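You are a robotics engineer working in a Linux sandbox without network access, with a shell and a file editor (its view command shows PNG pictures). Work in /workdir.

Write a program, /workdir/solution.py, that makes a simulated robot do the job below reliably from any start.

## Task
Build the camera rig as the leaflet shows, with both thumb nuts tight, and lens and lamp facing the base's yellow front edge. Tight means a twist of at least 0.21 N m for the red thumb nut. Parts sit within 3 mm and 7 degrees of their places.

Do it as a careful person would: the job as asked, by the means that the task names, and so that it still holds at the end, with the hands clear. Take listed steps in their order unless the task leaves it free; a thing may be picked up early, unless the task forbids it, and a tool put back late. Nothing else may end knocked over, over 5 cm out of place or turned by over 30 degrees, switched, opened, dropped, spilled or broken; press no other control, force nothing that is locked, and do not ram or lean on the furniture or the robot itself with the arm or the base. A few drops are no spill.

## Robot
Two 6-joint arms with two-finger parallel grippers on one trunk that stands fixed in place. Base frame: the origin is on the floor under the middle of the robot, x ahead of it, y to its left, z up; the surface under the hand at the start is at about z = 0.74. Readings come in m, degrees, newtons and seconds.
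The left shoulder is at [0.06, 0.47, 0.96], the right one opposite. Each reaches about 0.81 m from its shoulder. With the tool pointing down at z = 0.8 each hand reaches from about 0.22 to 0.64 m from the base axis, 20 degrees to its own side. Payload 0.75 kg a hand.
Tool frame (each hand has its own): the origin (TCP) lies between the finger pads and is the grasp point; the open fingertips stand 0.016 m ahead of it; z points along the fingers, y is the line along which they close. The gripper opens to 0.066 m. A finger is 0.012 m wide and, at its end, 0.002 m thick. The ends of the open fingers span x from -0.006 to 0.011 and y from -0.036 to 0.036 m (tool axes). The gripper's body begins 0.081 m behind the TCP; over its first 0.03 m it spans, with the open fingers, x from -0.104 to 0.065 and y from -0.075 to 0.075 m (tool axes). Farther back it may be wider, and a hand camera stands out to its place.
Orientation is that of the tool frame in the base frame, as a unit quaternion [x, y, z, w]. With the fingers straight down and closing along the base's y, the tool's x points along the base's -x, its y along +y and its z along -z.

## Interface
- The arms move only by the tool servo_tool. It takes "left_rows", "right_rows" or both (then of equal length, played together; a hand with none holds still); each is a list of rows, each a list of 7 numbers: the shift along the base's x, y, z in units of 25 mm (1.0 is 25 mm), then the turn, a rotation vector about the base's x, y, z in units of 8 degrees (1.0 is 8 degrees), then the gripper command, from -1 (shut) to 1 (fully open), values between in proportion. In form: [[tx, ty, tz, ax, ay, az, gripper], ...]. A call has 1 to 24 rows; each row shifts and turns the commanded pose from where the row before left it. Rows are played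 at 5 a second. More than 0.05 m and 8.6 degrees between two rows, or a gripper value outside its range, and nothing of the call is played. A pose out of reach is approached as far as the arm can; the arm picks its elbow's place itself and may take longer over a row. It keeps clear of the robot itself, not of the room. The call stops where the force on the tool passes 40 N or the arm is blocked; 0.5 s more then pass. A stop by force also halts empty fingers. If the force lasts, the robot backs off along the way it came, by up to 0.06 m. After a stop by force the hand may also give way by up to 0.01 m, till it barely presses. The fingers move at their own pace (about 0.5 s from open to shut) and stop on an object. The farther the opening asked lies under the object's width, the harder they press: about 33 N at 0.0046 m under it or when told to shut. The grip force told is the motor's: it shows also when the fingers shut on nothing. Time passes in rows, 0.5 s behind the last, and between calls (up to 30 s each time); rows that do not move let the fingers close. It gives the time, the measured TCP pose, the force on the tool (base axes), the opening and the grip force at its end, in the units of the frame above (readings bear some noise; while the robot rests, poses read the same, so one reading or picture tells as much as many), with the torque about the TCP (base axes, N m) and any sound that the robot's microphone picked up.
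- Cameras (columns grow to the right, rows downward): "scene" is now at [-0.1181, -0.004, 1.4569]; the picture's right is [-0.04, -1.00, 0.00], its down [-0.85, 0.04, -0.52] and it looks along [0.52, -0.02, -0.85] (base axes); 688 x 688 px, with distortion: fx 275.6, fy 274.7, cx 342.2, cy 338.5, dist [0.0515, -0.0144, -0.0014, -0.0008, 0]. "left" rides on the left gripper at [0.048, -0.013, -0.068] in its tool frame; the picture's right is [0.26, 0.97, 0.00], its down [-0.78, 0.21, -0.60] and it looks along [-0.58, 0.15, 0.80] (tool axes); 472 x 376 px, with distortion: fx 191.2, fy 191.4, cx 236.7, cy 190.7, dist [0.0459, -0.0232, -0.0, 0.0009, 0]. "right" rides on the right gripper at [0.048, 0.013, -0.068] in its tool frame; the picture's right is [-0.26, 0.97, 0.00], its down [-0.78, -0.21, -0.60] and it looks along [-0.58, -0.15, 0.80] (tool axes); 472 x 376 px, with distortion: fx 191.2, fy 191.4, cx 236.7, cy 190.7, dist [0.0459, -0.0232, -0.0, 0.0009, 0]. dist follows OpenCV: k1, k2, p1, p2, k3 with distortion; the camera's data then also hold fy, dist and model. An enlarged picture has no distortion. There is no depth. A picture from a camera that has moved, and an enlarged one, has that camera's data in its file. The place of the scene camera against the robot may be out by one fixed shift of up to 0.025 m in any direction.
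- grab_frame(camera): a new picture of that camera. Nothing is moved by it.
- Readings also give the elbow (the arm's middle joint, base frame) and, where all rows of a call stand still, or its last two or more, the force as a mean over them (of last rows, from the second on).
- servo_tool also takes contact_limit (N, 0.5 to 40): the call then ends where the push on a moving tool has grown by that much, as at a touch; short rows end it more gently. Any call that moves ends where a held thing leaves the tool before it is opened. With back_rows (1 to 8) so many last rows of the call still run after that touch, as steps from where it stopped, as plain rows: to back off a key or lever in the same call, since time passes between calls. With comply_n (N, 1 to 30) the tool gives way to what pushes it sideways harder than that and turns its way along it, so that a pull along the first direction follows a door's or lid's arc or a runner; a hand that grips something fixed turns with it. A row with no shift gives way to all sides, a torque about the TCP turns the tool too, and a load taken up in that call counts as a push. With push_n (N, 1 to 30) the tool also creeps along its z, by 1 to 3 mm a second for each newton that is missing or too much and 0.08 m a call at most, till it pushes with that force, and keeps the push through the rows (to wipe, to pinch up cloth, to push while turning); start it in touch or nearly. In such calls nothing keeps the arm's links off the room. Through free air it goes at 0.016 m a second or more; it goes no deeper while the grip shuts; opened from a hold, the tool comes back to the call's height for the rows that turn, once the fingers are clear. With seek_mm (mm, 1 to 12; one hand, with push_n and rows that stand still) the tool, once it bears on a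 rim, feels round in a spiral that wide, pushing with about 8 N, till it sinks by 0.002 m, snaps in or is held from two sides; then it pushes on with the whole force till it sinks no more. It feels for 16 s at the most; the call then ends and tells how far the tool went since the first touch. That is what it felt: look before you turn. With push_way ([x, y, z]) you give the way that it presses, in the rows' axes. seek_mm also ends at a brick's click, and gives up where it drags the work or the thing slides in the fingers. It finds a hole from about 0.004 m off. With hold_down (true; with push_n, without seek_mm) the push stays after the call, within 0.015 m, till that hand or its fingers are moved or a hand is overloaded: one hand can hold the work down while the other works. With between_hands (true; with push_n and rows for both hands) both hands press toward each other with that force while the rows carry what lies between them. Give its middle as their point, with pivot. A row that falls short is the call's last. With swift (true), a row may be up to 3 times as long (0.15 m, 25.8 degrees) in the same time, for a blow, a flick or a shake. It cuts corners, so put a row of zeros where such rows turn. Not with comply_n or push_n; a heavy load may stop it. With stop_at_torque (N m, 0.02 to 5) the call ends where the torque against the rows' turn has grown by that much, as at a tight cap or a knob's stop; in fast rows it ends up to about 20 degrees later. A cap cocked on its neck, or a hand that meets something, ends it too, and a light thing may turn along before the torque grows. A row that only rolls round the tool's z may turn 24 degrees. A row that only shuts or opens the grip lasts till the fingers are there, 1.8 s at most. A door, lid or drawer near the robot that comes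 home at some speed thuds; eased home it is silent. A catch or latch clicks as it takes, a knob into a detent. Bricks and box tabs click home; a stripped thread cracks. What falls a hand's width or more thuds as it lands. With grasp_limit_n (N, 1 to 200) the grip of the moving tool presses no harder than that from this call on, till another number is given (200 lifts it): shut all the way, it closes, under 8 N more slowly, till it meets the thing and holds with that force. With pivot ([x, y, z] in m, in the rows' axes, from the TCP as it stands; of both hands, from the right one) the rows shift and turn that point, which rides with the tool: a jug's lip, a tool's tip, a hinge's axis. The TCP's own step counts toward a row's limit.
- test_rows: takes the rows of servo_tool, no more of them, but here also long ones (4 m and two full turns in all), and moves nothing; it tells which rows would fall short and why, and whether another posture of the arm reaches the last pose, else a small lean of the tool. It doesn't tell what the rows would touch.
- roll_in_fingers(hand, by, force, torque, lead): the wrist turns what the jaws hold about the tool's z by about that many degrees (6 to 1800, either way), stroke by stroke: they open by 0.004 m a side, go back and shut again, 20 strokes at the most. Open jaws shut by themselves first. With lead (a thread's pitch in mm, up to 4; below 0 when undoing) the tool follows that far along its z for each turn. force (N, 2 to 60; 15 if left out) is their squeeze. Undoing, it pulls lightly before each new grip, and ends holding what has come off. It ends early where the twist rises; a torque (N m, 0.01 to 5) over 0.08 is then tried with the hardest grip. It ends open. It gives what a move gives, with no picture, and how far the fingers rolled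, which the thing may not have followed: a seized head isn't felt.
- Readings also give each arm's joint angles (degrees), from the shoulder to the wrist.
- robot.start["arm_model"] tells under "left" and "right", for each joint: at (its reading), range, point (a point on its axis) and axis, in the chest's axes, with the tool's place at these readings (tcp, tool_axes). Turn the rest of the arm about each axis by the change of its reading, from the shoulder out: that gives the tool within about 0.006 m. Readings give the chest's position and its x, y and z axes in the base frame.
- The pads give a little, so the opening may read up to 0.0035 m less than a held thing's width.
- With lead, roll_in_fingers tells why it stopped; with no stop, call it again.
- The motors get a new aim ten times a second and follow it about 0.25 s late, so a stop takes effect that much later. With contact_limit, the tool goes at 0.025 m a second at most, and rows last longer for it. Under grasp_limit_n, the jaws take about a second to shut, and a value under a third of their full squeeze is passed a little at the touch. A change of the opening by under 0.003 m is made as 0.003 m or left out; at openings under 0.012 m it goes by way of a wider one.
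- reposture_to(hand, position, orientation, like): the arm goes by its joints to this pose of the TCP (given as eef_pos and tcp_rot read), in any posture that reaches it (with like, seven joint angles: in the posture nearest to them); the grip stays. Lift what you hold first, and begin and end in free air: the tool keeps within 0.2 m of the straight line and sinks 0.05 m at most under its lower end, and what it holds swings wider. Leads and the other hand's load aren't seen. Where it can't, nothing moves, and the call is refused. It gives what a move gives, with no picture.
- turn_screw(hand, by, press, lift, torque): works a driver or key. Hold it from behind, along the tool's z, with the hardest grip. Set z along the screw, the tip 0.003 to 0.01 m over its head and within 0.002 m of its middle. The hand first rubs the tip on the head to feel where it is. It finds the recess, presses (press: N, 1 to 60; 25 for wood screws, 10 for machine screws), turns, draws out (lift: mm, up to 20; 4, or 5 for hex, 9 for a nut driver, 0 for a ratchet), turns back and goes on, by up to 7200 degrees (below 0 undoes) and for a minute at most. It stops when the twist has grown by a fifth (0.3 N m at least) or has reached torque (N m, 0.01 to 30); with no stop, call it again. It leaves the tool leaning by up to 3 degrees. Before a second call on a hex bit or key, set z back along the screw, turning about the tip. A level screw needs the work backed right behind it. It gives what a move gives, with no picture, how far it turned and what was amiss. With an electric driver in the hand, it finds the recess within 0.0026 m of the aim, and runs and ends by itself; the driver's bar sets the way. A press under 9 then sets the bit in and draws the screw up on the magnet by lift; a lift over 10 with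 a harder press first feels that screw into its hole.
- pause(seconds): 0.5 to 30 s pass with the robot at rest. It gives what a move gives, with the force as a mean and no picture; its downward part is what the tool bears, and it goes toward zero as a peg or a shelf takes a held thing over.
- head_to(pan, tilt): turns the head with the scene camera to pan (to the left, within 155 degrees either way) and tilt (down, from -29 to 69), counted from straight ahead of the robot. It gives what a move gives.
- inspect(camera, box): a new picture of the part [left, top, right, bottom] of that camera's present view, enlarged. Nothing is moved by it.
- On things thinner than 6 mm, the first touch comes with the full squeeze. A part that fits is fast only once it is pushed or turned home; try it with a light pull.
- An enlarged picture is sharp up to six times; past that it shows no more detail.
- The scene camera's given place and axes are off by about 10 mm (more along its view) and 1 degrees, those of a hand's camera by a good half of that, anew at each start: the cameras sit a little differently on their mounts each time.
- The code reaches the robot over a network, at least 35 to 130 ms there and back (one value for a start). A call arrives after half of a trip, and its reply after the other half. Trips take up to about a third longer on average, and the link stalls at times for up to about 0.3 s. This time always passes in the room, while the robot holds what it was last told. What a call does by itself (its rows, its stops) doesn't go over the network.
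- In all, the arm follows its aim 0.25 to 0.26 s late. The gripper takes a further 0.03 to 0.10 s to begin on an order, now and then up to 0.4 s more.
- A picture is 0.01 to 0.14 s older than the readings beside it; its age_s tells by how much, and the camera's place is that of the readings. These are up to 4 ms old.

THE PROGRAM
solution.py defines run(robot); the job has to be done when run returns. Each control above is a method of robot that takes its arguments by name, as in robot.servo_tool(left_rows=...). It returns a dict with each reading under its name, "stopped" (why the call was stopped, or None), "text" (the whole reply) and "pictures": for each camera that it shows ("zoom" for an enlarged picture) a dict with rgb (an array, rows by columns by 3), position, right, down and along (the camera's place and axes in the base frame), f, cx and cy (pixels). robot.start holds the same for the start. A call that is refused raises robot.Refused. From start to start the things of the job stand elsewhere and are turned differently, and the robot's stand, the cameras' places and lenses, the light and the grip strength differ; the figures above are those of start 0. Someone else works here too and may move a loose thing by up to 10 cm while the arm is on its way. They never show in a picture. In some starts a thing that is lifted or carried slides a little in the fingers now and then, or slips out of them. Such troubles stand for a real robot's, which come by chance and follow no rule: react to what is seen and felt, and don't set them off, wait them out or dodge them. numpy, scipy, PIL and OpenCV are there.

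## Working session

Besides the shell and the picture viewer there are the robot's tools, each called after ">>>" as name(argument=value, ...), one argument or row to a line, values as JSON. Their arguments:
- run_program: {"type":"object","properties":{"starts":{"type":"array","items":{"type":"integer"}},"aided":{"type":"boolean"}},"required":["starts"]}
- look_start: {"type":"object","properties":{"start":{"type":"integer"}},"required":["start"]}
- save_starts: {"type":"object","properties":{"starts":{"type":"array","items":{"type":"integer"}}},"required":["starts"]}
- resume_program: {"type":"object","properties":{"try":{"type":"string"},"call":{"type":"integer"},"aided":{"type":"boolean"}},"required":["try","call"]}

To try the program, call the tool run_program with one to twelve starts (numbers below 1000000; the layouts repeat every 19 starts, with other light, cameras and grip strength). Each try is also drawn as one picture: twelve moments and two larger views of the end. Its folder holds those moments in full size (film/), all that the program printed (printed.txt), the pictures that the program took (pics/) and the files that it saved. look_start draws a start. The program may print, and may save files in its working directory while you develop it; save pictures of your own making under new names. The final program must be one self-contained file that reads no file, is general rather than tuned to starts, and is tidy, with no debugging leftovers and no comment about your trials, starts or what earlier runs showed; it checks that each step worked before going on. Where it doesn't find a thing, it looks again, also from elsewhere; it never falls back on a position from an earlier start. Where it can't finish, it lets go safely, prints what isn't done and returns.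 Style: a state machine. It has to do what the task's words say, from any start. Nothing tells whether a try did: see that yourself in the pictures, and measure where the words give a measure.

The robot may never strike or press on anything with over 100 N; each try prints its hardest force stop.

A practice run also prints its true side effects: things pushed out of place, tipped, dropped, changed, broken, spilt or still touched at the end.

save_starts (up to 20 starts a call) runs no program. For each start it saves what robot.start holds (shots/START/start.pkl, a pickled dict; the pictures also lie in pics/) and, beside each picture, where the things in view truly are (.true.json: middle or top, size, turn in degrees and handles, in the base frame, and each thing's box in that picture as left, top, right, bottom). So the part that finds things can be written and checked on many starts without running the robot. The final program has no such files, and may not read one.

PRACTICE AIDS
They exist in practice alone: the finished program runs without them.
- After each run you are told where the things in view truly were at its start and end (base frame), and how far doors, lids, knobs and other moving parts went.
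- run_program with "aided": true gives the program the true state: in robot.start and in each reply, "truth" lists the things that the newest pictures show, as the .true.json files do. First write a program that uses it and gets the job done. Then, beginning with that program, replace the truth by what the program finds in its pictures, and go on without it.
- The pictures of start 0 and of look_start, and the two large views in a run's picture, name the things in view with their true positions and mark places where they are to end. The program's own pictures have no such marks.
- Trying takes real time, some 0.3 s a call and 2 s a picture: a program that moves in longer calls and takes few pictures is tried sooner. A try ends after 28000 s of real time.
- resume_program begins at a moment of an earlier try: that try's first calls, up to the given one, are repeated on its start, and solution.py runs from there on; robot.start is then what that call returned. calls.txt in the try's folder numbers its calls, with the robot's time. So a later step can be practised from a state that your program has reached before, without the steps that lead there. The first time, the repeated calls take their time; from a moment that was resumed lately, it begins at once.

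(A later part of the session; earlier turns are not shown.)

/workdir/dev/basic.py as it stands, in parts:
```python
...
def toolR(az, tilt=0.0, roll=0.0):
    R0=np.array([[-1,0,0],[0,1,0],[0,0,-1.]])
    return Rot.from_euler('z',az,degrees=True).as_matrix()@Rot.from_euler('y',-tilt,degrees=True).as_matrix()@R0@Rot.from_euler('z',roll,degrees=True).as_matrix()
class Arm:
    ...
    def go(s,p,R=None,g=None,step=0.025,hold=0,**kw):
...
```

>>> run_program(
  starts=[0,1,2,3],
)

```text
start 0: the program ran to its end; ended at 62 s after 58 calls; force stops 0; side effects: none; picture: runs/003_start0/film.png
truly, at the start (base frame, m): camera rig base middle [0.438, -0.029, 0.755], turned 161.0 degrees; square post middle [0.507, 0.21, 0.798], turned -101.0 degrees; square post middle [0.494, 0.142, 0.798], turned -101.0 degrees; blue cross bar middle [0.433, 0.301, 0.767], turned -11.0 degrees; camera cradle middle [0.549, -0.478, 0.759], turned -178.0 degrees; small camera middle [0.44, -0.29, 0.783], turned -70.0 degrees; small video lamp middle [0.429, 0.226, 0.783], turned -101.0 degrees; amber lamp filter middle [0.416, 0.162, 0.775], turned -101.0 degrees; stick microphone middle [0.624, -0.346, 0.751], turned 91.0 degrees; yellow windscreen middle [0.444, -0.408, 0.78], turned -90.0 degrees; green battery pack middle [0.359, -0.348, 0.772], turned -102.0 degrees; red thumb nut middle [0.345, 0.242, 0.767], turned -101.0 degrees; red thumb nut middle [0.332, 0.175, 0.767], turned -101.0 degrees; first gear tray middle [0.419, 0.228, 0.75], turned -101.0 degrees; second gear tray middle [0.439, -0.348, 0.75], turned -90.0 degrees; letter p block middle [0.532, 0.483, 0.753], turned -98.0 degrees
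truly, at the end (base frame, m): camera rig base middle [0.438, -0.029, 0.755], turned 161.0 degrees; square post middle [0.507, 0.21, 0.798], turned -101.0 degrees; square post middle [0.494, 0.142, 0.798], turned -101.0 degrees; blue cross bar middle [0.433, 0.301, 0.767], turned -11.0 degrees; camera cradle middle [0.549, -0.478, 0.759], turned -178.0 degrees; small camera middle [0.44, -0.29, 0.783], turned -70.0 degrees; small video lamp middle [0.429, 0.226, 0.783], turned -101.0 degrees; amber lamp filter middle [0.416, 0.162, 0.775], turned -101.0 degrees; stick microphone middle [0.624, -0.346, 0.751], turned 91.0 degrees; yellow windscreen middle [0.444, -0.408, 0.78], turned -90.0 degrees; green battery pack middle [0.359, -0.348, 0.772], turned -102.0 degrees; red thumb nut middle [0.345, 0.242, 0.767], turned -101.0 degrees; red thumb nut middle [0.332, 0.175, 0.767], turned -101.0 degrees; second gear tray middle [0.439, -0.348, 0.75], turned -90.0 degrees; first gear tray middle [0.419, 0.228, 0.75], turned -101.0 degrees; camera rig leaflet middle [0.72, -0.012, 0.873], turned -87.0 degrees
 [-2.4, -2.5, -1.3] T [0.05, -0.06, 0.05] w 0.066 q [36.5, 21.1, 0.0, 88.0, 0.3, 71.4, 36.2]
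ax2 -1 t32.5 cmd [ 0.42  -0.2    0.923] err mm [-2.3 -4.5 -2.3] deg [-0.11  0.46  0.11] F [-1.3, -1.3, -1.3] T [0.02, -0.02, 0.04] w 0.066 q [36.5, 21.1, 0.0, 88.0, 0.3, 71.4, 36.2]
ax2 -1 t33.2 cmd [ 0.42  -0.2    0.922] err mm [-2.2 -4.4 -1.2] deg [0.   0.46 0.11] F [-1.0, -1.0, -0.8] T [-0.01, 0.05, 0.07] w 0.066 q [36.5, 21.1, 0.0, 88.0, 0.3, 71.4, 36.2]
ax2 -1 t34.0 cmd [ 0.42  -0.2    0.921] err mm [-1.5 -3.7 -0.2] deg [0.11 0.23 0.11] F [1.7, -0.3, 0.5] T [-0.04, 0.03, 0.1] w 0.066 q [36.5, 21.1, 0.0, 88.0, 0.3, 71.1, 36.2]
ax2 -1 t34.7 cmd [ 0.42 -0.2   0.92] err mm [-1.2 -3.4  0.8] deg [0.23 0.11 0.11] F [2.2, 1.1, 0.3] T [-0.07, 0.03, 0.05] w 0.066 q [36.5, 21.1, 0.0, 88.0, 0.3, 70.9, 36.2]
ax2 -1 t35.5 cmd [ 0.42  -0.2    0.919] err mm [-0.5 -3.3  1.8] deg [0.34 0.   0.11] F [1.2, -0.1, 1.4] T [-0.06, 0.05, 0.06] w 0.066 q [36.5, 21.1, 0.0, 88.0, 0.3, 70.8, 36.2]
ax2 -1 t36.2 cmd [ 0.42  -0.2    0.918] err mm [-0.2 -3.1  2.8] deg [ 0.46 -0.11  0.11] F [0.8, -0.7, 1.1] T [-0.04, 0.06, 0.05] w 0.066 q [36.5, 21.1, 0.0, 88.0, 0.3, 70.6, 36.3]
ax2 -1 t37.0 cmd [ 0.42  -0.2    0.917] err mm [ 0.4 -2.3  3.7] deg [ 0.46 -0.34  0.11] F [0.5, -0.1, 1.7] T [-0.06, 0.01, 0.05] w 0.066 q [36.5, 21.1, 0.0, 88.0, 0.3, 70.4, 36.3]
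ax2 -1 t37.8 cmd [ 0.42  -0.2    0.916] err mm [ 0.  -2.7  3.5] deg [ 0.46 -0.34  0.11] F [1.2, 0.5, 1.6] T [-0.03, 0.06, 0.01] w 0.066 q [36.5, 21.1, 0.0, 88.2, 0.3, 70.2, 36.3]
ax2 -1 t38.5 cmd [ 0.42  -0.2    0.915] err mm [ 0.  -2.6  4.1] deg [ 0.46 -0.34  0.11] F [1.3, 1.4, 0.8] T [-0.04, 0.03, 0.02] w 0.066 q [36.5, 21.1, 0.0, 88.3, 0.3, 70.1, 36.3]
ax2 -1 t39.3 cmd [ 0.42  -0.2    0.914] err mm [-0.3 -2.6  4.6] deg [ 0.46 -0.34  0.11] F [0.6, 0.4, 2.2] T [-0.06, 0.06, 0.02] w 0.066 q [36.5, 21.1, 0.0, 88.5, 0.3, 69.9, 36.3]
ax2 +3 t40.0 cmd [ 0.42  -0.2    0.917] err mm [-0.9 -3.2  1.1] deg [ 0.46 -0.11  0.11] F [1.2, 1.0, -0.3] T [0.03, -0.04, 0.03] w 0.066 q [36.5, 21.1, 0.0, 88.5, 0.3, 70.1, 36.3]
ax2 +3 t40.8 cmd [ 0.42 -0.2   0.92] err mm [-2.3 -4.1 -1.8] deg [0.11 0.34 0.11] F [-1.1, -1.6, -1.5] T [0.02, -0.09, 0.04] w 0.066 q [36.5, 21.1, 0.0, 88.5, 0.3, 70.6, 36.3]
34.28030848503113
pic 0.7065701484680176
pic 0.7160048484802246
pic 0.6114523410797119
zoom 0.6615378856658936 (376, 472, 3)
zoom 0.6651806831359863 (376, 472, 3)
zoom 0.552919864654541 (376, 472, 3)
pause 11.087647676467896
mat 0.16479969024658203 1798747918.545098

start 1: the program ran to its end; ended at 62 s after 58 calls; force stops 0; side effects: none; picture: runs/003_start1/film.png
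truly, at the start (base frame, m): camera rig base middle [0.464, -0.088, 0.755], turned -15.0 degrees; square post middle [0.536, 0.162, 0.798], turned -90.0 degrees; square post middle [0.536, 0.092, 0.798], turned -90.0 degrees; blue cross bar middle [0.446, 0.237, 0.767], turned 0.0 degrees; camera cradle middle [0.585, -0.303, 0.759], turned 21.0 degrees; small camera middle [0.432, -0.324, 0.783], turned -55.0 degrees; small video lamp middle [0.456, 0.162, 0.783], turned -90.0 degrees; amber lamp filter middle [0.456, 0.097, 0.775], turned -90.0 degrees; stick microphone middle [0.551, -0.426, 0.787], turned -75.0 degrees; yellow windscreen middle [0.466, -0.438, 0.78], turned -75.0 degrees; green battery pack middle [0.368, -0.401, 0.772], turned -87.0 degrees; red thumb nut middle [0.371, 0.162, 0.767], turned -90.0 degrees; red thumb nut middle [0.371, 0.094, 0.767], turned -90.0 degrees; first gear tray middle [0.446, 0.162, 0.75], turned -90.0 degrees; second gear tray middle [0.446, -0.381, 0.75], turned -75.0 degrees
truly, at the end (base frame, m): camera rig base middle [0.464, -0.088, 0.755], turned -15.0 degrees; square post middle [0.536, 0.162, 0.798], turned -90.0 degrees; square post middle [0.536, 0.092, 0.798], turned -90.0 degrees; blue cross bar middle [0.446, 0.237, 0.767], turned 0.0 degrees; camera cradle middle [0.585, -0.303, 0.759], turned 21.0 degrees; small camera middle [0.432, -0.324, 0.783], turned -55.0 degrees; small video lamp middle [0.456, 0.162, 0.783], turned -90.0 degrees; amber lamp filter middle [0.456, 0.097, 0.775], turned -90.0 degrees; stick microphone middle [0.551, -0.426, 0.787], turned -75.0 degrees; yellow windscreen middle [0.466, -0.438, 0.78], turned -75.0 degrees; green battery pack middle [0.368, -0.401, 0.772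], turned -87.0 degrees; red thumb nut middle [0.371, 0.162, 0.767], turned -90.0 degrees; red thumb nut middle [0.371, 0.094, 0.767], turned -90.0 degrees; second gear tray middle [0.446, -0.381, 0.75], turned -75.0 degrees; first gear tray middle [0.446, 0.162, 0.75], turned -90.0 degrees; camera rig leaflet middle [0.766, -0.067, 0.873], turned -97.0 degrees
.0, -2.4, -2.3] T [0.02, -0.07, 0.1] w 0.066 q [36.5, 21.2, 0.0, 88.0, 0.2, 71.4, 36.4]
ax2 -1 t32.6 cmd [ 0.42  -0.2    0.923] err mm [-2.5 -4.3 -3. ] deg [-0.23  0.57  0.  ] F [-1.5, -0.9, -0.6] T [-0.02, 0.06, 0.08] w 0.066 q [36.5, 21.2, 0.0, 88.0, 0.2, 71.4, 36.4]
ax2 -1 t33.4 cmd [ 0.42  -0.2    0.922] err mm [-2.2 -4.1 -1.9] deg [-0.11  0.46  0.  ] F [-0.6, -1.6, -0.8] T [-0.04, 0.03, 0.06] w 0.066 q [36.5, 21.2, 0.0, 88.0, 0.3, 71.3, 36.4]
ax2 -1 t34.1 cmd [ 0.42  -0.2    0.921] err mm [-1.9 -3.8 -0.9] deg [0.   0.46 0.  ] F [-1.3, -1.9, -0.6] T [-0.06, 0.07, 0.07] w 0.066 q [36.5, 21.2, 0.0, 87.9, 0.3, 71.2, 36.4]
ax2 -1 t34.9 cmd [ 0.42 -0.2   0.92] err mm [-1.3 -3.2 -0.1] deg [0.11 0.23 0.  ] F [-0.4, -1.4, 0.0] T [-0.05, 0.04, 0.02] w 0.066 q [36.5, 21.2, 0.0, 87.9, 0.3, 71.0, 36.4]
ax2 -1 t35.6 cmd [ 0.42  -0.2    0.919] err mm [-0.8 -2.7  1.1] deg [0.23 0.   0.  ] F [1.0, 0.3, 0.1] T [-0.03, 0.04, 0.04] w 0.066 q [36.5, 21.2, 0.0, 87.9, 0.3, 70.8, 36.4]
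ax2 -1 t36.4 cmd [ 0.42  -0.2    0.918] err mm [-0.4 -2.3  2. ] deg [ 0.34 -0.11  0.  ] F [1.1, -0.2, 1.3] T [-0.04, 0.04, 0.07] w 0.066 q [36.5, 21.2, 0.0, 87.9, 0.3, 70.6, 36.4]
ax2 -1 t37.2 cmd [ 0.42  -0.2    0.917] err mm [ 0.3 -2.2  2.8] deg [ 0.34 -0.23  0.  ] F [2.0, 1.2, 1.5] T [-0.06, 0.03, 0.01] w 0.066 q [36.5, 21.2, 0.0, 88.0, 0.3, 70.4, 36.4]
ax2 -1 t37.9 cmd [ 0.42  -0.2    0.916] err mm [ 0.5 -2.1  3.5] deg [ 0.46 -0.34  0.  ] F [0.6, 0.3, 1.5] T [-0.04, 0.02, 0.0] w 0.066 q [36.5, 21.2, 0.0, 88.0, 0.3, 70.2, 36.5]
ax2 -1 t38.7 cmd [ 0.42  -0.2    0.915] err mm [ 0.8 -1.8  4.3] deg [ 0.57 -0.46  0.  ] F [0.1, 0.7, 1.8] T [-0.08, 0.06, 0.07] w 0.066 q [36.5, 21.2, 0.0, 88.0, 0.3, 70.1, 36.5]
ax2 -1 t39.4 cmd [ 0.42  -0.2    0.914] err mm [ 0.8 -1.4  5.1] deg [ 0.57 -0.46  0.  ] F [1.3, 0.6, 2.3] T [-0.05, 0.07, 0.05] w 0.066 q [36.5, 21.2, 0.0, 88.1, 0.3, 70.0, 36.5]
ax2 +3 t40.2 cmd [ 0.42  -0.2    0.917] err mm [ 0.5 -1.7  2. ] deg [ 0.46 -0.46  0.  ] F [0.5, -1.4, 1.4] T [0.01, -0.05, 0.05] w 0.066 q [36.6, 21.2, 0.0, 88.1, 0.3, 70.1, 36.5]
ax2 +3 t41.0 cmd [ 0.42 -0.2   0.92] err mm [-1.1 -2.9 -0.9] deg [0.23 0.11 0.  ] F [-2.8, -2.3, -0.8] T [0.01, -0.06, 0.04] w 0.066 q [36.6, 21.2, 0.0, 88.1, 0.3, 70.7, 36.5]
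33.8338520526886
pic 0.8258471488952637
pic 0.6226224899291992
pic 0.5504274368286133
zoom 0.7717735767364502 (376, 472, 3)
zoom 0.6293661594390869 (376, 472, 3)
zoom 0.5523998737335205 (376, 472, 3)
pause 11.04518985748291
mat 0.24545764923095703 1798747916.8732321

start 2: the program ran to its end; ended at 65 s after 58 calls; force stops 0; side effects: none; picture: runs/003_start2/film.png
truly, at the start (base frame, m): camera rig base middle [0.522, -0.005, 0.755], turned -93.0 degrees; square post middle [0.584, 0.264, 0.798], turned -92.0 degrees; square post middle [0.581, 0.194, 0.798], turned -92.0 degrees; blue cross bar middle [0.496, 0.342, 0.767], turned -2.0 degrees; camera cradle middle [0.605, -0.17, 0.754], turned 153.0 degrees; small camera middle [0.505, -0.242, 0.783], turned -87.0 degrees; small video lamp middle [0.504, 0.266, 0.783], turned -92.0 degrees; amber lamp filter middle [0.502, 0.201, 0.775], turned -92.0 degrees; stick microphone middle [0.434, -0.461, 0.751], turned 163.0 degrees; yellow windscreen middle [0.474, -0.357, 0.78], turned -107.0 degrees; green battery pack middle [0.41, -0.274, 0.772], turned -119.0 degrees; red thumb nut middle [0.419, 0.269, 0.767], turned -92.0 degrees; red thumb nut middle [0.417, 0.201, 0.767], turned -92.0 degrees; first gear tray middle [0.494, 0.267, 0.75], turned -92.0 degrees; second gear tray middle [0.487, -0.298, 0.75], turned -107.0 degrees
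truly, at the end (base frame, m): camera rig base middle [0.522, -0.005, 0.755], turned -93.0 degrees; square post middle [0.584, 0.264, 0.798], turned -92.0 degrees; square post middle [0.581, 0.194, 0.798], turned -92.0 degrees; blue cross bar middle [0.496, 0.342, 0.767], turned -2.0 degrees; camera cradle middle [0.605, -0.17, 0.754], turned 153.0 degrees; small camera middle [0.505, -0.242, 0.783], turned -87.0 degrees; small video lamp middle [0.504, 0.266, 0.783], turned -92.0 degrees; amber lamp filter middle [0.502, 0.201, 0.775], turned -92.0 degrees; stick microphone middle [0.434, -0.461, 0.751], turned 163.0 degrees; yellow windscreen middle [0.474, -0.357, 0.78], turned -107.0 degrees; green battery pack middle [0.41, -0.274, 0.772], turned -119.0 degrees; red thumb nut middle [0.419, 0.269, 0.767], turned -92.0 degrees; red thumb nut middle [0.417, 0.201, 0.767], turned -92.0 degrees; second gear tray middle [0.487, -0.298, 0.75], turned -107.0 degrees; first gear tray middle [0.494, 0.267, 0.75], turned -92.0 degrees; camera rig leaflet middle [0.796, 0.018, 0.873], turned -97.0 degrees
6, -2.4, -1.5] T [0.05, -0.05, 0.05] w 0.0659 q [36.5, 21.3, 0.0, 87.5, 0.5, 71.9, 36.1]
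ax2 -1 t34.9 cmd [ 0.42  -0.2    0.923] err mm [-2.5 -3.4 -1.8] deg [-0.11  0.92  0.11] F [-0.5, -0.5, -0.4] T [-0.07, 0.03, 0.06] w 0.0659 q [36.5, 21.3, 0.0, 87.5, 0.5, 71.9, 36.1]
ax2 -1 t35.7 cmd [ 0.42  -0.2    0.922] err mm [-2.1 -3.1 -0.7] deg [0.   0.8  0.11] F [0.4, 0.5, -0.6] T [-0.09, 0.05, 0.11] w 0.0659 q [36.5, 21.3, 0.0, 87.5, 0.5, 71.8, 36.2]
ax2 -1 t36.5 cmd [ 0.42  -0.2    0.921] err mm [-1.8 -3.   0.5] deg [0.11 0.69 0.11] F [-1.1, -0.9, -1.1] T [-0.1, 0.04, 0.07] w 0.0659 q [36.5, 21.3, 0.0, 87.5, 0.5, 71.7, 36.2]
ax2 -1 t37.3 cmd [ 0.42 -0.2   0.92] err mm [-1.8 -2.9  1.6] deg [0.11 0.69 0.11] F [-0.8, -1.9, -1.5] T [-0.09, 0.04, 0.06] w 0.0659 q [36.5, 21.3, 0.0, 87.5, 0.5, 71.7, 36.2]
ax2 -1 t38.1 cmd [ 0.42  -0.2    0.919] err mm [-0.8 -2.   2.4] deg [0.34 0.34 0.11] F [0.6, -1.1, -0.3] T [-0.03, 0.05, 0.07] w 0.0659 q [36.5, 21.3, 0.0, 87.5, 0.5, 71.3, 36.2]
ax2 -1 t38.9 cmd [ 0.42  -0.2    0.918] err mm [-0.3 -1.6  3.4] deg [0.46 0.23 0.11] F [0.8, 0.2, -0.2] T [-0.07, 0.05, 0.07] w 0.0659 q [36.5, 21.3, 0.0, 87.5, 0.5, 71.2, 36.2]
ax2 -1 t39.8 cmd [ 0.42  -0.2    0.917] err mm [ 0.3 -1.5  4.3] deg [0.57 0.11 0.11] F [0.8, 0.8, 1.5] T [-0.09, 0.05, 0.04] w 0.0659 q [36.5, 21.3, 0.0, 87.5, 0.5, 71.0, 36.2]
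ax2 -1 t40.5 cmd [ 0.42  -0.2    0.916] err mm [ 0.6 -1.2  5.2] deg [0.57 0.   0.11] F [0.0, -0.5, 0.8] T [-0.09, 0.03, 0.03] w 0.0659 q [36.5, 21.3, 0.0, 87.5, 0.5, 70.9, 36.2]
ax2 -1 t41.4 cmd [ 0.42  -0.2    0.915] err mm [ 0.2 -1.4  5.1] deg [0.57 0.   0.11] F [2.9, 1.9, 0.9] T [-0.09, 0.03, 0.06] w 0.0659 q [36.5, 21.3, 0.0, 87.7, 0.5, 70.6, 36.2]
ax2 -1 t42.2 cmd [ 0.42  -0.2    0.914] err mm [ 0.3 -1.3  6. ] deg [ 0.57 -0.11  0.11] F [0.0, -0.3, 0.3] T [-0.03, 0.04, 0.05] w 0.0659 q [36.5, 21.3, 0.0, 87.7, 0.5, 70.5, 36.2]
ax2 +3 t43.0 cmd [ 0.42  -0.2    0.917] err mm [-0.7 -2.   2.9] deg [0.34 0.23 0.11] F [-1.1, -1.7, -0.9] T [0.05, -0.06, 0.08] w 0.0659 q [36.5, 21.4, 0.0, 87.7, 0.5, 70.9, 36.2]
ax2 +3 t43.8 cmd [ 0.42 -0.2   0.92] err mm [-1.8 -2.8 -0.1] deg [0.23 0.57 0.11] F [-2.5, -2.2, -0.7] T [0.01, -0.09, 0.06] w 0.0659 q [36.5, 21.4, 0.0, 87.7, 0.5, 71.4, 36.2]
36.93086576461792
pic 0.9069075584411621
pic 0.666208028793335
pic 0.6977543830871582
zoom 0.695549726486206 (376, 472, 3)
zoom 0.6718785762786865 (376, 472, 3)
zoom 0.5785653591156006 (376, 472, 3)
pause 10.832888841629028
mat 0.20518922805786133 1798747921.2147148

start 3: the program ran to its end; ended at 67 s after 58 calls; force stops 0; side effects: none; picture: runs/003_start3/film.png
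truly, at the start (base frame, m): camera rig base middle [0.532, 0.03, 0.755], turned -162.0 degrees; square post middle [0.626, 0.329, 0.798], turned -81.0 degrees; square post middle [0.637, 0.26, 0.798], turned -81.0 degrees; blue cross bar middle [0.526, 0.389, 0.767], turned 9.0 degrees; camera cradle middle [0.697, -0.189, 0.758], turned -125.0 degrees; small camera middle [0.513, -0.183, 0.783], turned -62.0 degrees; small video lamp middle [0.547, 0.316, 0.783], turned -81.0 degrees; amber lamp filter middle [0.557, 0.252, 0.775], turned -81.0 degrees; stick microphone middle [0.535, -0.406, 0.751], turned 6.0 degrees; yellow windscreen middle [0.534, -0.3, 0.78], turned -82.0 degrees; green battery pack middle [0.441, -0.253, 0.772], turned -94.0 degrees; red thumb nut middle [0.463, 0.303, 0.767], turned -81.0 degrees; red thumb nut middle [0.473, 0.236, 0.767], turned -81.0 degrees; first gear tray middle [0.537, 0.315, 0.75], turned -81.0 degrees; second gear tray middle [0.521, -0.241, 0.75], turned -82.0 degrees; letter p block middle [0.632, 0.583, 0.753], turned -98.0 degrees
truly, at the end (base frame, m): camera rig base middle [0.532, 0.03, 0.755], turned -162.0 degrees; square post middle [0.626, 0.329, 0.798], turned -81.0 degrees; square post middle [0.637, 0.26, 0.798], turned -81.0 degrees; blue cross bar middle [0.526, 0.389, 0.767], turned 9.0 degrees; camera cradle middle [0.697, -0.189, 0.758], turned -125.0 degrees; small camera middle [0.513, -0.183, 0.783], turned -62.0 degrees; small video lamp middle [0.547, 0.316, 0.783], turned -81.0 degrees; amber lamp filter middle [0.557, 0.252, 0.775], turned -81.0 degrees; stick microphone middle [0.535, -0.406, 0.751], turned 6.0 degrees; yellow windscreen middle [0.534, -0.3, 0.78], turned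 -82.0 degrees; green battery pack middle [0.441, -0.253, 0.772], turned -94.0 degrees; red thumb nut middle [0.463, 0.303, 0.767], turned -81.0 degrees; red thumb nut middle [0.473, 0.236, 0.767], turned -81.0 degrees; second gear tray middle [0.521, -0.241, 0.75], turned -82.0 degrees; first gear tray middle [0.537, 0.315, 0.75], turned -81.0 degrees; letter p block middle [0.632, 0.583, 0.753], turned -98.0 degrees
 T [0.01, -0.03, 0.07] w 0.0661 q [36.4, 21.4, 0.0, 87.2, 0.6, 72.1, 36.3]
ax2 -1 t35.9 cmd [ 0.42  -0.2    0.923] err mm [-1.2 -3.  -0.7] deg [ 0.11  0.8  -0.11] F [0.4, -1.3, -1.1] T [-0.06, 0.0, 0.05] w 0.0661 q [36.4, 21.4, 0.0, 87.2, 0.6, 72.0, 36.3]
ax2 -1 t36.7 cmd [ 0.42  -0.2    0.922] err mm [-1.2 -2.9  0.4] deg [ 0.11  0.8  -0.11] F [0.0, -0.9, -0.5] T [-0.07, 0.04, 0.04] w 0.0661 q [36.4, 21.4, 0.0, 87.2, 0.6, 72.0, 36.3]
ax2 -1 t37.5 cmd [ 0.42  -0.2    0.921] err mm [-1.1 -2.4  1.3] deg [ 0.23  0.57 -0.11] F [0.4, 0.2, -1.5] T [-0.06, 0.05, 0.04] w 0.0661 q [36.4, 21.4, 0.0, 87.2, 0.6, 71.8, 36.3]
ax2 -1 t38.4 cmd [ 0.42 -0.2   0.92] err mm [-0.7 -2.   2.3] deg [ 0.34  0.46 -0.11] F [1.2, 0.4, -0.2] T [-0.03, 0.06, 0.1] w 0.0661 q [36.4, 21.4, 0.0, 87.2, 0.6, 71.7, 36.3]
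ax2 -1 t39.2 cmd [ 0.42  -0.2    0.919] err mm [ 0.4 -1.5  3.3] deg [ 0.46  0.34 -0.11] F [1.8, 1.1, 1.0] T [-0.03, 0.01, 0.05] w 0.0661 q [36.4, 21.4, 0.0, 87.2, 0.6, 71.4, 36.3]
ax2 -1 t40.0 cmd [ 0.42  -0.2    0.918] err mm [ 0.7 -1.2  4.2] deg [ 0.57  0.11 -0.11] F [2.4, 0.6, 1.4] T [-0.04, 0.02, 0.07] w 0.0661 q [36.4, 21.4, 0.0, 87.2, 0.6, 71.2, 36.3]
ax2 -1 t40.9 cmd [ 0.42  -0.2    0.917] err mm [ 0.9 -0.8  5.2] deg [ 0.57  0.11 -0.11] F [0.2, 0.1, 0.8] T [-0.04, 0.03, 0.05] w 0.0661 q [36.5, 21.4, 0.0, 87.2, 0.6, 71.1, 36.3]
ax2 -1 t41.7 cmd [ 0.42  -0.2    0.916] err mm [ 1.6 -0.7  5.9] deg [ 0.8  -0.11 -0.11] F [1.2, 0.0, 1.2] T [-0.05, 0.06, 0.03] w 0.0661 q [36.5, 21.4, 0.0, 87.2, 0.6, 70.9, 36.3]
ax2 -1 t42.6 cmd [ 0.42  -0.2    0.915] err mm [ 1.6 -0.6  6.7] deg [ 0.8  -0.11 -0.11] F [1.6, 0.8, 1.5] T [-0.07, 0.04, 0.08] w 0.0661 q [36.5, 21.4, 0.0, 87.3, 0.6, 70.8, 36.3]
ax2 -1 t43.4 cmd [ 0.42  -0.2    0.914] err mm [ 1.9 -0.2  7.5] deg [ 0.8  -0.23 -0.11] F [1.3, 0.8, 1.7] T [-0.07, 0.05, 0.05] w 0.0661 q [36.5, 21.4, 0.0, 87.3, 0.6, 70.6, 36.3]
ax2 +3 t44.3 cmd [ 0.42  -0.2    0.917] err mm [ 1.1 -0.8  4.1] deg [ 0.69  0.   -0.11] F [1.4, -0.1, 0.6] T [0.0, -0.07, 0.05] w 0.0661 q [36.5, 21.4, 0.0, 87.4, 0.6, 70.8, 36.3]
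ax2 +3 t45.1 cmd [ 0.42 -0.2   0.92] err mm [-0.6 -1.4  1.3] deg [ 0.34  0.46 -0.11] F [0.3, 0.0, -0.6] T [0.02, -0.04, 0.06] w 0.0661 q [36.5, 21.4, 0.0, 87.4, 0.6, 71.3, 36.3]
35.83953356742859
pic 0.8757691383361816
pic 0.7838654518127441
pic 0.804471492767334
zoom 0.764826774597168 (376, 472, 3)
zoom 0.6903584003448486 (376, 472, 3)
zoom 0.7978427410125732 (376, 472, 3)
pause 11.533997774124146
mat 0.18867206573486328 1798747920.079535
```

```bash
cd /workdir; ls runs; cut -c1-175 runs/003_start0/printed.txt; for d in runs/00[3-6]*; do head -1 $d/printed.txt; tail -1 $d/printed.txt; done
```

```text
002_start0
003_start0
003_start1
003_start2
003_start3
/workdir/runs/003_start0 2 True 1798747869.0982232
far t2.2 cmd [ 0.42 -0.2   0.92] err mm [-0.8  0.1  6. ] deg [ 0.46 -0.11  0.  ] F [0.8, 0.7, 1.7] T [-0.04, 0.0, -0.02] w 0.066 q [36.8, 21.0, 0.0, 87.1, 0.4, 71.6, 36.7]
zero t2.9 cmd [ 0.42 -0.2   0.92] err mm [-0.8  0.2  5.7] deg [ 0.46 -0.11  0.  ] F [-0.1, 1.0, 2.2] T [-0.05, 0.03, -0.05] w 0.066 q [36.8, 21.0, 0.0, 87.1, 0.4, 71.6, 36.6]
zero t4.7 cmd [ 0.42 -0.2   0.92] err mm [-0.5 -0.4  3.3] deg [ 0.46 -0.34  0.  ] F [1.5, 1.1, 1.9] T [-0.07, 0.07, 0.0] w 0.066 q [36.8, 21.0, 0.0, 87.6, 0.2, 70.9, 36.6]
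ax0 +1 t5.4 cmd [ 0.421 -0.2    0.92 ] err mm [-1.6 -0.4  3.2] deg [ 0.46 -0.34  0.  ] F [-0.3, -0.5, 0.8] T [0.01, 0.05, 0.03] w 0.066 q [36.8, 21.0, 0.0, 87.6, 0.2, 70.9, 36
ax0 +1 t6.2 cmd [ 0.422 -0.2    0.92 ] err mm [-2.6 -0.5  3.1] deg [ 0.46 -0.34  0.  ] F [-0.6, -0.3, 1.1] T [0.02, 0.05, 0.02] w 0.066 q [36.8, 21.0, 0.0, 87.6, 0.2, 70.9, 36
ax0 +1 t6.9 cmd [ 0.423 -0.2    0.92 ] err mm [-3.5 -0.5  2.3] deg [ 0.46 -0.23  0.  ] F [-3.1, -2.0, 0.1] T [0.1, -0.05, -0.02] w 0.066 q [36.8, 21.2, 0.0, 87.6, 0.2, 70.9, 3
ax0 +1 t7.7 cmd [ 0.424 -0.2    0.92 ] err mm [-4.9 -0.6  1.1] deg [ 0.34 -0.11  0.  ] F [-3.8, -3.3, -1.1] T [0.06, -0.02, -0.04] w 0.066 q [36.8, 21.3, 0.0, 87.6, 0.2, 71.0,
ax0 -1 t8.4 cmd [ 0.423 -0.2    0.92 ] err mm [-3.8 -0.6  1.1] deg [ 0.34 -0.11  0.  ] F [-1.5, -0.2, 0.8] T [0.05, -0.03, -0.05] w 0.066 q [36.8, 21.3, 0.0, 87.5, 0.2, 71.0, 
ax0 -1 t9.2 cmd [ 0.422 -0.2    0.92 ] err mm [-2.6 -0.5  1.1] deg [ 0.34 -0.11  0.  ] F [1.3, 1.4, 1.3] T [-0.01, 0.06, -0.07] w 0.066 q [36.8, 21.3, 0.0, 87.5, 0.2, 70.9, 36
ax0 -1 t9.9 cmd [ 0.421 -0.2    0.92 ] err mm [-1.8 -0.7  0.7] deg [ 0.34 -0.11  0.  ] F [2.5, 2.2, 0.7] T [-0.01, 0.05, -0.02] w 0.066 q [36.8, 21.3, 0.0, 87.6, 0.2, 70.9, 36
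ax0 -1 t10.7 cmd [ 0.42 -0.2   0.92] err mm [-1.5 -1.4  0.2] deg [0.23 0.   0.  ] F [2.4, 2.9, 0.4] T [0.01, 0.09, 0.0] w 0.066 q [36.8, 21.3, 0.0, 87.8, 0.2, 70.8, 36.6]
ax0 -1 t11.4 cmd [ 0.419 -0.2    0.92 ] err mm [-1.1 -1.7 -1.6] deg [0.23 0.11 0.  ] F [3.6, 2.8, 0.3] T [-0.01, 0.05, 0.03] w 0.066 q [36.8, 21.3, 0.0, 88.1, 0.2, 70.6, 36.6]
ax0 -1 t12.2 cmd [ 0.418 -0.2    0.92 ] err mm [-0.6 -2.1 -2.2] deg [0.11 0.23 0.  ] F [3.3, 2.7, 0.3] T [-0.04, -0.04, -0.01] w 0.066 q [36.8, 21.3, 0.0, 88.3, 0.2, 70.6, 36.
ax0 -1 t12.9 cmd [ 0.417 -0.2    0.92 ] err mm [ 0.3 -2.1 -2.2] deg [0.11 0.23 0.  ] F [3.2, 1.6, 0.5] T [-0.02, -0.07, 0.02] w 0.066 q [36.8, 21.3, 0.0, 88.3, 0.2, 70.6, 36.6
ax0 -1 t13.7 cmd [ 0.416 -0.2    0.92 ] err mm [ 0.7 -2.5 -2.5] deg [0.   0.34 0.  ] F [4.8, 2.9, -1.5] T [-0.03, 0.0, 0.03] w 0.066 q [36.8, 21.3, 0.0, 88.4, 0.2, 70.6, 36.6]
ax0 -1 t14.4 cmd [ 0.415 -0.2    0.92 ] err mm [ 0.5 -3.2 -4.4] deg [-0.11  0.46  0.  ] F [5.9, 2.3, -0.1] T [-0.09, 0.05, 0.06] w 0.066 q [36.8, 21.2, 0.0, 88.8, 0.2, 70.5, 3
ax0 -1 t15.2 cmd [ 0.414 -0.2    0.92 ] err mm [ 0.6 -3.9 -4.6] deg [-0.23  0.57  0.  ] F [5.5, 3.1, -1.0] T [-0.1, 0.04, 0.1] w 0.066 q [36.8, 21.1, 0.0, 89.1, 0.2, 70.4, 36.
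ax0 +3 t16.0 cmd [ 0.417 -0.2    0.92 ] err mm [-2.5 -4.  -4.5] deg [-0.23  0.57  0.  ] F [-0.4, 0.1, -1.0] T [0.04, -0.04, 0.0] w 0.066 q [36.8, 21.1, 0.0, 89.1, 0.3, 70.4, 3
ax0 +3 t16.7 cmd [ 0.42 -0.2   0.92] err mm [-4.6 -3.5 -2.7] deg [-0.11  0.34  0.  ] F [-2.8, -2.3, -1.7] T [0.02, -0.09, -0.01] w 0.066 q [36.8, 21.1, 0.0, 88.7, 0.3, 70.7, 3
ax1 +1 t17.5 cmd [ 0.42  -0.199  0.92 ] err mm [-4.  -3.9 -1.3] deg [0.   0.34 0.  ] F [-3.0, -2.5, -0.6] T [-0.01, -0.07, -0.01] w 0.066 q [36.8, 21.1, 0.0, 88.4, 0.3, 70.8, 
ax1 +1 t18.2 cmd [ 0.42  -0.198  0.92 ] err mm [-3.8 -4.8 -1.2] deg [0.   0.34 0.  ] F [-3.6, -2.3, -0.6] T [-0.01, -0.03, 0.06] w 0.066 q [36.8, 21.1, 0.0, 88.4, 0.3, 70.8, 3
ax1 +1 t19.0 cmd [ 0.42  -0.197  0.92 ] err mm [-2.5 -4.9  0.4] deg [0.23 0.11 0.  ] F [-3.7, -2.5, -0.7] T [0.0, -0.02, 0.01] w 0.066 q [36.8, 21.1, 0.0, 88.1, 0.3, 70.8, 36.
ax1 +1 t19.7 cmd [ 0.42  -0.196  0.92 ] err mm [-1.8 -5.2  1.2] deg [0.34 0.   0.  ] F [-4.2, -3.2, -0.4] T [0.04, -0.08, 0.07] w 0.066 q [36.8, 21.1, 0.0, 87.9, 0.3, 71.0, 36
ax1 -1 t20.5 cmd [ 0.42  -0.197  0.92 ] err mm [-1.8 -4.1  1.3] deg [0.34 0.   0.  ] F [-2.0, -1.6, 0.2] T [-0.05, 0.04, 0.05] w 0.066 q [36.8, 21.1, 0.0, 87.8, 0.3, 71.0, 36.
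ax1 -1 t21.2 cmd [ 0.42  -0.198  0.92 ] err mm [-1.8 -3.   1.3] deg [0.34 0.   0.  ] F [0.6, 0.6, 0.3] T [-0.06, 0.02, 0.01] w 0.066 q [36.8, 21.1, 0.0, 87.8, 0.3, 71.0, 36.6]
ax1 -1 t22.0 cmd [ 0.42  -0.199  0.92 ] err mm [-1.7 -1.9  1.2] deg [0.34 0.   0.  ] F [0.4, 0.6, 0.7] T [-0.06, 0.03, -0.01] w 0.066 q [36.8, 21.1, 0.0, 87.8, 0.3, 70.9, 36.6
ax1 -1 t22.7 cmd [ 0.42 -0.2   0.92] err mm [-1.5 -0.8  1.2] deg [0.34 0.   0.  ] F [2.6, 1.7, 1.5] T [-0.08, 0.04, -0.02] w 0.066 q [36.8, 21.1, 0.0, 87.8, 0.3, 70.8, 36.6]
ax1 -1 t23.5 cmd [ 0.42  -0.201  0.92 ] err mm [-1.8 -0.1  0.7] deg [0.34 0.   0.  ] F [2.6, 2.4, 1.0] T [-0.01, 0.05, -0.02] w 0.066 q [36.8, 21.1, 0.0, 87.9, 0.3, 70.8, 36.6
ax1 -1 t24.2 cmd [ 0.42  -0.202  0.92 ] err mm [-2.   1.   0.7] deg [0.34 0.   0.  ] F [1.7, 2.2, 2.1] T [-0.05, 0.02, -0.04] w 0.066 q [36.8, 21.1, 0.0, 88.0, 0.3, 70.8, 36.6
ax1 -1 t25.0 cmd [ 0.42  -0.203  0.92 ] err mm [-1.9  0.6 -1. ] deg [0.23 0.11 0.11] F [3.0, 2.7, 1.0] T [-0.05, 0.0, -0.05] w 0.066 q [36.6, 21.1, 0.0, 88.3, 0.3, 70.6, 36.4]
ax1 -1 t25.7 cmd [ 0.42  -0.204  0.92 ] err mm [-1.9  1.3 -1.1] deg [0.23 0.11 0.11] F [3.0, 2.4, 0.6] T [0.0, 0.01, -0.04] w 0.066 q [36.6, 21.1, 0.0, 88.3, 0.3, 70.6, 36.4]
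ax1 -1 t26.5 cmd [ 0.42  -0.205  0.92 ] err mm [-2.6  0.  -2.4] deg [0.11 0.34 0.11] F [3.9, 4.7, -0.8] T [-0.06, 0.01, -0.05] w 0.066 q [36.5, 21.1, 0.0, 88.6, 0.3, 70.6, 36.
ax1 -1 t27.2 cmd [ 0.42  -0.206  0.92 ] err mm [-2.9  0.5 -2.9] deg [0.   0.46 0.11] F [4.0, 3.3, 1.0] T [-0.07, 0.03, -0.06] w 0.066 q [36.4, 21.1, 0.0, 88.7, 0.3, 70.6, 36.2
ax1 +3 t28.0 cmd [ 0.42  -0.203  0.92 ] err mm [-2.9 -2.4 -2.9] deg [0.   0.46 0.11] F [1.0, 1.5, -1.8] T [0.04, -0.09, -0.02] w 0.066 q [36.4, 21.1, 0.0, 88.7, 0.3, 70.6, 36.
ax1 +3 t28.7 cmd [ 0.42 -0.2   0.92] err mm [-3.  -5.4 -2.8] deg [0.   0.46 0.11] F [-1.7, -1.7, -1.1] T [0.02, -0.04, 0.07] w 0.066 q [36.4, 21.1, 0.0, 88.7, 0.3, 70.6, 36.2]
ax2 +1 t29.5 cmd [ 0.42  -0.2    0.921] err mm [-2.6 -5.3 -2.3] deg [0.   0.46 0.11] F [-1.9, -2.3, -1.2] T [0.04, -0.09, 0.12] w 0.066 q [36.4, 21.1, 0.0, 88.5, 0.3, 70.8, 36
ax2 +1 t30.2 cmd [ 0.42  -0.2    0.922] err mm [-2.8 -5.3 -2.8] deg [-0.11  0.46  0.11] F [-2.1, -1.3, -2.9] T [0.02, -0.04, 0.0] w 0.066 q [36.4, 21.1, 0.0, 88.4, 0.3, 71.1, 
ax2 +1 t31.0 cmd [ 0.42  -0.2    0.923] err mm [-2.4 -4.7 -2.6] deg [-0.11  0.46  0.11] F [-2.2, -1.4, -1.0] T [0.02, -0.07, 0.05] w 0.066 q [36.4, 21.1, 0.0, 88.0, 0.3, 71.4,
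ax2 +1 t31.7 cmd [ 0.42  -0.2    0.924] err mm [-2.3 -4.6 -3.4] deg [-0.11  0.46  0.11] F [-2.4, -2.5, -1.3] T [0.05, -0.06, 0.05] w 0.066 q [36.5, 21.1, 0.0, 88.0, 0.3, 71.4,
ax2 -1 t32.5 cmd [ 0.42  -0.2    0.923] err mm [-2.3 -4.5 -2.3] deg [-0.11  0.46  0.11] F [-1.3, -1.3, -1.3] T [0.02, -0.02, 0.04] w 0.066 q [36.5, 21.1, 0.0, 88.0, 0.3, 71.4,
ax2 -1 t33.2 cmd [ 0.42  -0.2    0.922] err mm [-2.2 -4.4 -1.2] deg [0.   0.46 0.11] F [-1.0, -1.0, -0.8] T [-0.01, 0.05, 0.07] w 0.066 q [36.5, 21.1, 0.0, 88.0, 0.3, 71.4, 36
ax2 -1 t34.0 cmd [ 0.42  -0.2    0.921] err mm [-1.5 -3.7 -0.2] deg [0.11 0.23 0.11] F [1.7, -0.3, 0.5] T [-0.04, 0.03, 0.1] w 0.066 q [36.5, 21.1, 0.0, 88.0, 0.3, 71.1, 36.2]
ax2 -1 t34.7 cmd [ 0.42 -0.2   0.92] err mm [-1.2 -3.4  0.8] deg [0.23 0.11 0.11] F [2.2, 1.1, 0.3] T [-0.07, 0.03, 0.05] w 0.066 q [36.5, 21.1, 0.0, 88.0, 0.3, 70.9, 36.2]
ax2 -1 t35.5 cmd [ 0.42  -0.2    0.919] err mm [-0.5 -3.3  1.8] deg [0.34 0.   0.11] F [1.2, -0.1, 1.4] T [-0.06, 0.05, 0.06] w 0.066 q [36.5, 21.1, 0.0, 88.0, 0.3, 70.8, 36.2
ax2 -1 t36.2 cmd [ 0.42  -0.2    0.918] err mm [-0.2 -3.1  2.8] deg [ 0.46 -0.11  0.11] F [0.8, -0.7, 1.1] T [-0.04, 0.06, 0.05] w 0.066 q [36.5, 21.1, 0.0, 88.0, 0.3, 70.6, 3
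ax2 -1 t37.0 cmd [ 0.42  -0.2    0.917] err mm [ 0.4 -2.3  3.7] deg [ 0.46 -0.34  0.11] F [0.5, -0.1, 1.7] T [-0.06, 0.01, 0.05] w 0.066 q [36.5, 21.1, 0.0, 88.0, 0.3, 70.4, 3
ax2 -1 t37.8 cmd [ 0.42  -0.2    0.916] err mm [ 0.  -2.7  3.5] deg [ 0.46 -0.34  0.11] F [1.2, 0.5, 1.6] T [-0.03, 0.06, 0.01] w 0.066 q [36.5, 21.1, 0.0, 88.2, 0.3, 70.2, 36
ax2 -1 t38.5 cmd [ 0.42  -0.2    0.915] err mm [ 0.  -2.6  4.1] deg [ 0.46 -0.34  0.11] F [1.3, 1.4, 0.8] T [-0.04, 0.03, 0.02] w 0.066 q [36.5, 21.1, 0.0, 88.3, 0.3, 70.1, 36
ax2 -1 t39.3 cmd [ 0.42  -0.2    0.914] err mm [-0.3 -2.6  4.6] deg [ 0.46 -0.34  0.11] F [0.6, 0.4, 2.2] T [-0.06, 0.06, 0.02] w 0.066 q [36.5, 21.1, 0.0, 88.5, 0.3, 69.9, 36
ax2 +3 t40.0 cmd [ 0.42  -0.2    0.917] err mm [-0.9 -3.2  1.1] deg [ 0.46 -0.11  0.11] F [1.2, 1.0, -0.3] T [0.03, -0.04, 0.03] w 0.066 q [36.5, 21.1, 0.0, 88.5, 0.3, 70.1, 3
ax2 +3 t40.8 cmd [ 0.42 -0.2   0.92] err mm [-2.3 -4.1 -1.8] deg [0.11 0.34 0.11] F [-1.1, -1.6, -1.5] T [0.02, -0.09, 0.04] w 0.066 q [36.5, 21.1, 0.0, 88.5, 0.3, 70.6, 36.3]
34.28030848503113
pic 0.7065701484680176
pic 0.7160048484802246
pic 0.6114523410797119
zoom 0.6615378856658936 (376, 472, 3)
zoom 0.6651806831359863 (376, 472, 3)
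zoom 0.552919864654541 (376, 472, 3)
pause 11.087647676467896
mat 0.16479969024658203 1798747918.545098
/workdir/runs/003_start0 2 True 1798747869.0982232
mat 0.16479969024658203 1798747918.545098
/workdir/runs/003_start1 2 True 1798747867.7958164
mat 0.24545764923095703 1798747916.8732321
/workdir/runs/003_start2 2 True 1798747869.0284412
mat 0.20518922805786133 1798747921.2147148
/workdir/runs/003_start3 2 True 1798747867.7997637
mat 0.18867206573486328 1798747920.079535
```

```bash
cd /workdir
cat >> dev/basic.py <<'EOF'
def Rx(a): c,s=np.cos(a),np.sin(a); return np.array([[1,0,0],[0,c,-s],[0,s,c]])
def Ry(a): c,s=np.cos(a),np.sin(a); return np.array([[c,0,s],[0,1,0],[-s,0,c]])
def Rz(a): c,s=np.cos(a),np.sin(a); return np.array([[c,-s,0],[s,c,0],[0,0,1]])
SH={'left':np.array([0.06,0.47,0.96]),'right':np.array([0.06,-0.47,0.96])}
def fk(side,q):
    A=Rz(q[0])@Ry(q[1]); B=A@Ry(q[2]); R=B@Rz(q[3])@Ry(q[4])@Rz(q[5])
    return SH[side]+A@[0.06,0,0.3]+B@[0,0,0.3]+R@[0,0,0.2],R
def ik(side,p,R):
    w=p-R[:,2]*0.2-SH[side]; q0=np.arctan2(w[1],w[0]); r=np.hypot(w[0],w[1]); d=np.hypot(r,w[2]); a=np.hypot(.06,.3); o=np.arctan2(.06,.3)
    c=(d*d-a*a-.09)/(2*a*.3)
    if abs(c)>1: return None
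    e=np.arccos(c); q1=np.arctan2(r,w[2])-np.arctan2(.3*np.sin(e),a+.3*np.cos(e))-o; q2=e+o
    M=(Rz(q0)@Ry(q1+q2)).T@R
    q4=np.arccos(M[2,2]); q3=np.arctan2(M[1,2],M[0,2]); q5=np.arctan2(M[2,1],-M[2,0])
    return np.array([q0,q1,q2,q3,q4,q5])
def qread(r,side):
    q=np.radians(np.array(r[side+'_joint angles'])[[0,1,3,4,5,6]])
    return q*([-1,1,1,-1,1,-1] if side=='left' else 1)
EOF
cat dev/basic.py > solution.py; cat >> solution.py <<'EOF'
def run(robot):
    log=[]
    rng=np.random.default_rng(0)
    A={s:Arm(robot,s) for s in SH}
    for P,tilt in (([0.42,0.2,0.92],0),([0.5,0.12,0.92],30)):
        A['right'].go([P[0],-P[1],P[2]],toolR(35,tilt)); A['left'].go(P,toolR(-35,tilt))
        q0={s:ik(s,A[s].p,A[s].R) for s in A}; dq=np.zeros(6)
        for k in range(45):
            dq=np.clip(dq+np.radians(rng.normal(size=6)*rng.choice([0.4,0.8,2.0])),-0.07,0.07)
            n=int(rng.choice([1,2,4])); hold=int(rng.choice([0,0,2,6]))
            rows={}
            for s,a in A.items():
                p,R=fk(s,q0[s]+dq); d=p-a.p; w=Rot.from_matrix(R@a.R.T).as_rotvec(degrees=True)
                n=max(n,int(np.linalg.norm(d)/0.04)+1,int(np.linalg.norm(w)/8)+1)
            for s,a in A.items():
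                p,R=fk(s,q0[s]+dq); d=p-a.p; w=Rot.from_matrix(R@a.R.T).as_rotvec(degrees=True)
                rows[s+'_rows']=[list(d/n/0.025)+list(w/n/8)+[1]]*n+[[0]*6+[1]]*hold; a.p,a.R=p,R
            r=robot.servo_tool(**rows); r.pop('pictures')
            r2=None
            if k%9==0: r2=robot.pause(seconds=2); r2.pop('pictures')
            log.append(dict(q={s:q0[s]+dq for s in A},n=n,hold=hold,r=r,r2=r2))
    pickle.dump(log,open('log.pkl','wb'))
EOF
```

```text
(no output)
```

>>> run_program(
  starts=[1,2],
)

```text
start 1: the program ran to its end; ended at 159 s after 104 calls; force stops 0; side effects: none; picture: runs/004_start1/film.png
truly, at the start (base frame, m): camera rig base middle [0.464, -0.088, 0.755], turned -15.0 degrees; square post middle [0.536, 0.162, 0.798], turned -90.0 degrees; square post middle [0.536, 0.092, 0.798], turned -90.0 degrees; blue cross bar middle [0.446, 0.237, 0.767], turned 0.0 degrees; camera cradle middle [0.585, -0.303, 0.759], turned 21.0 degrees; small camera middle [0.432, -0.324, 0.783], turned -55.0 degrees; small video lamp middle [0.456, 0.162, 0.783], turned -90.0 degrees; amber lamp filter middle [0.456, 0.097, 0.775], turned -90.0 degrees; stick microphone middle [0.551, -0.426, 0.787], turned -75.0 degrees; yellow windscreen middle [0.466, -0.438, 0.78], turned -75.0 degrees; green battery pack middle [0.368, -0.401, 0.772], turned -87.0 degrees; red thumb nut middle [0.371, 0.162, 0.767], turned -90.0 degrees; red thumb nut middle [0.371, 0.094, 0.767], turned -90.0 degrees; first gear tray middle [0.446, 0.162, 0.75], turned -90.0 degrees; second gear tray middle [0.446, -0.381, 0.75], turned -75.0 degrees
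truly, at the end (base frame, m): camera rig base middle [0.464, -0.088, 0.755], turned -15.0 degrees; square post middle [0.536, 0.162, 0.798], turned -90.0 degrees; square post middle [0.536, 0.092, 0.798], turned -90.0 degrees; blue cross bar middle [0.446, 0.237, 0.767], turned 0.0 degrees; camera cradle middle [0.585, -0.303, 0.759], turned 21.0 degrees; small camera middle [0.432, -0.324, 0.783], turned -55.0 degrees; small video lamp middle [0.456, 0.162, 0.783], turned -90.0 degrees; amber lamp filter middle [0.456, 0.097, 0.775], turned -90.0 degrees; stick microphone middle [0.551, -0.426, 0.787], turned -75.0 degrees; yellow windscreen middle [0.466, -0.438, 0.78], turned -75.0 degrees; green battery pack middle [0.368, -0.401, 0.772], turned -87.0 degrees; red thumb nut middle [0.371, 0.162, 0.767], turned -90.0 degrees; red thumb nut middle [0.371, 0.094, 0.767], turned -90.0 degrees; first gear tray middle [0.446, 0.162, 0.75], turned -90.0 degrees; camera rig leaflet middle [0.766, -0.067, 0.873], turned -97.0 degrees; second gear tray middle [0.446, -0.381, 0.75], turned -75.0 degrees

start 2: the program ran to its end; ended at 164 s after 104 calls; force stops 0; side effects: none; picture: runs/004_start2/film.png
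truly, at the start (base frame, m): camera rig base middle [0.522, -0.005, 0.755], turned -93.0 degrees; square post middle [0.584, 0.264, 0.798], turned -92.0 degrees; square post middle [0.581, 0.194, 0.798], turned -92.0 degrees; blue cross bar middle [0.496, 0.342, 0.767], turned -2.0 degrees; camera cradle middle [0.605, -0.17, 0.754], turned 153.0 degrees; small camera middle [0.505, -0.242, 0.783], turned -87.0 degrees; small video lamp middle [0.504, 0.266, 0.783], turned -92.0 degrees; amber lamp filter middle [0.502, 0.201, 0.775], turned -92.0 degrees; stick microphone middle [0.434, -0.461, 0.751], turned 163.0 degrees; yellow windscreen middle [0.474, -0.357, 0.78], turned -107.0 degrees; green battery pack middle [0.41, -0.274, 0.772], turned -119.0 degrees; red thumb nut middle [0.419, 0.269, 0.767], turned -92.0 degrees; red thumb nut middle [0.417, 0.201, 0.767], turned -92.0 degrees; first gear tray middle [0.494, 0.267, 0.75], turned -92.0 degrees; second gear tray middle [0.487, -0.298, 0.75], turned -107.0 degrees
truly, at the end (base frame, m): camera rig base middle [0.522, -0.005, 0.755], turned -93.0 degrees; square post middle [0.584, 0.264, 0.798], turned -92.0 degrees; square post middle [0.581, 0.194, 0.798], turned -92.0 degrees; blue cross bar middle [0.496, 0.342, 0.767], turned -2.0 degrees; camera cradle middle [0.605, -0.17, 0.754], turned 153.0 degrees; small camera middle [0.505, -0.242, 0.783], turned -87.0 degrees; small video lamp middle [0.504, 0.266, 0.783], turned -92.0 degrees; amber lamp filter middle [0.502, 0.201, 0.775], turned -92.0 degrees; stick microphone middle [0.434, -0.461, 0.751], turned 163.0 degrees; yellow windscreen middle [0.474, -0.357, 0.78], turned -107.0 degrees; green battery pack middle [0.41, -0.274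, 0.772], turned -119.0 degrees; red thumb nut middle [0.419, 0.269, 0.767], turned -92.0 degrees; red thumb nut middle [0.417, 0.201, 0.767], turned -92.0 degrees; first gear tray middle [0.494, 0.267, 0.75], turned -92.0 degrees; second gear tray middle [0.487, -0.298, 0.75], turned -107.0 degrees; camera rig leaflet middle [0.796, 0.018, 0.873], turned -97.0 degrees
```

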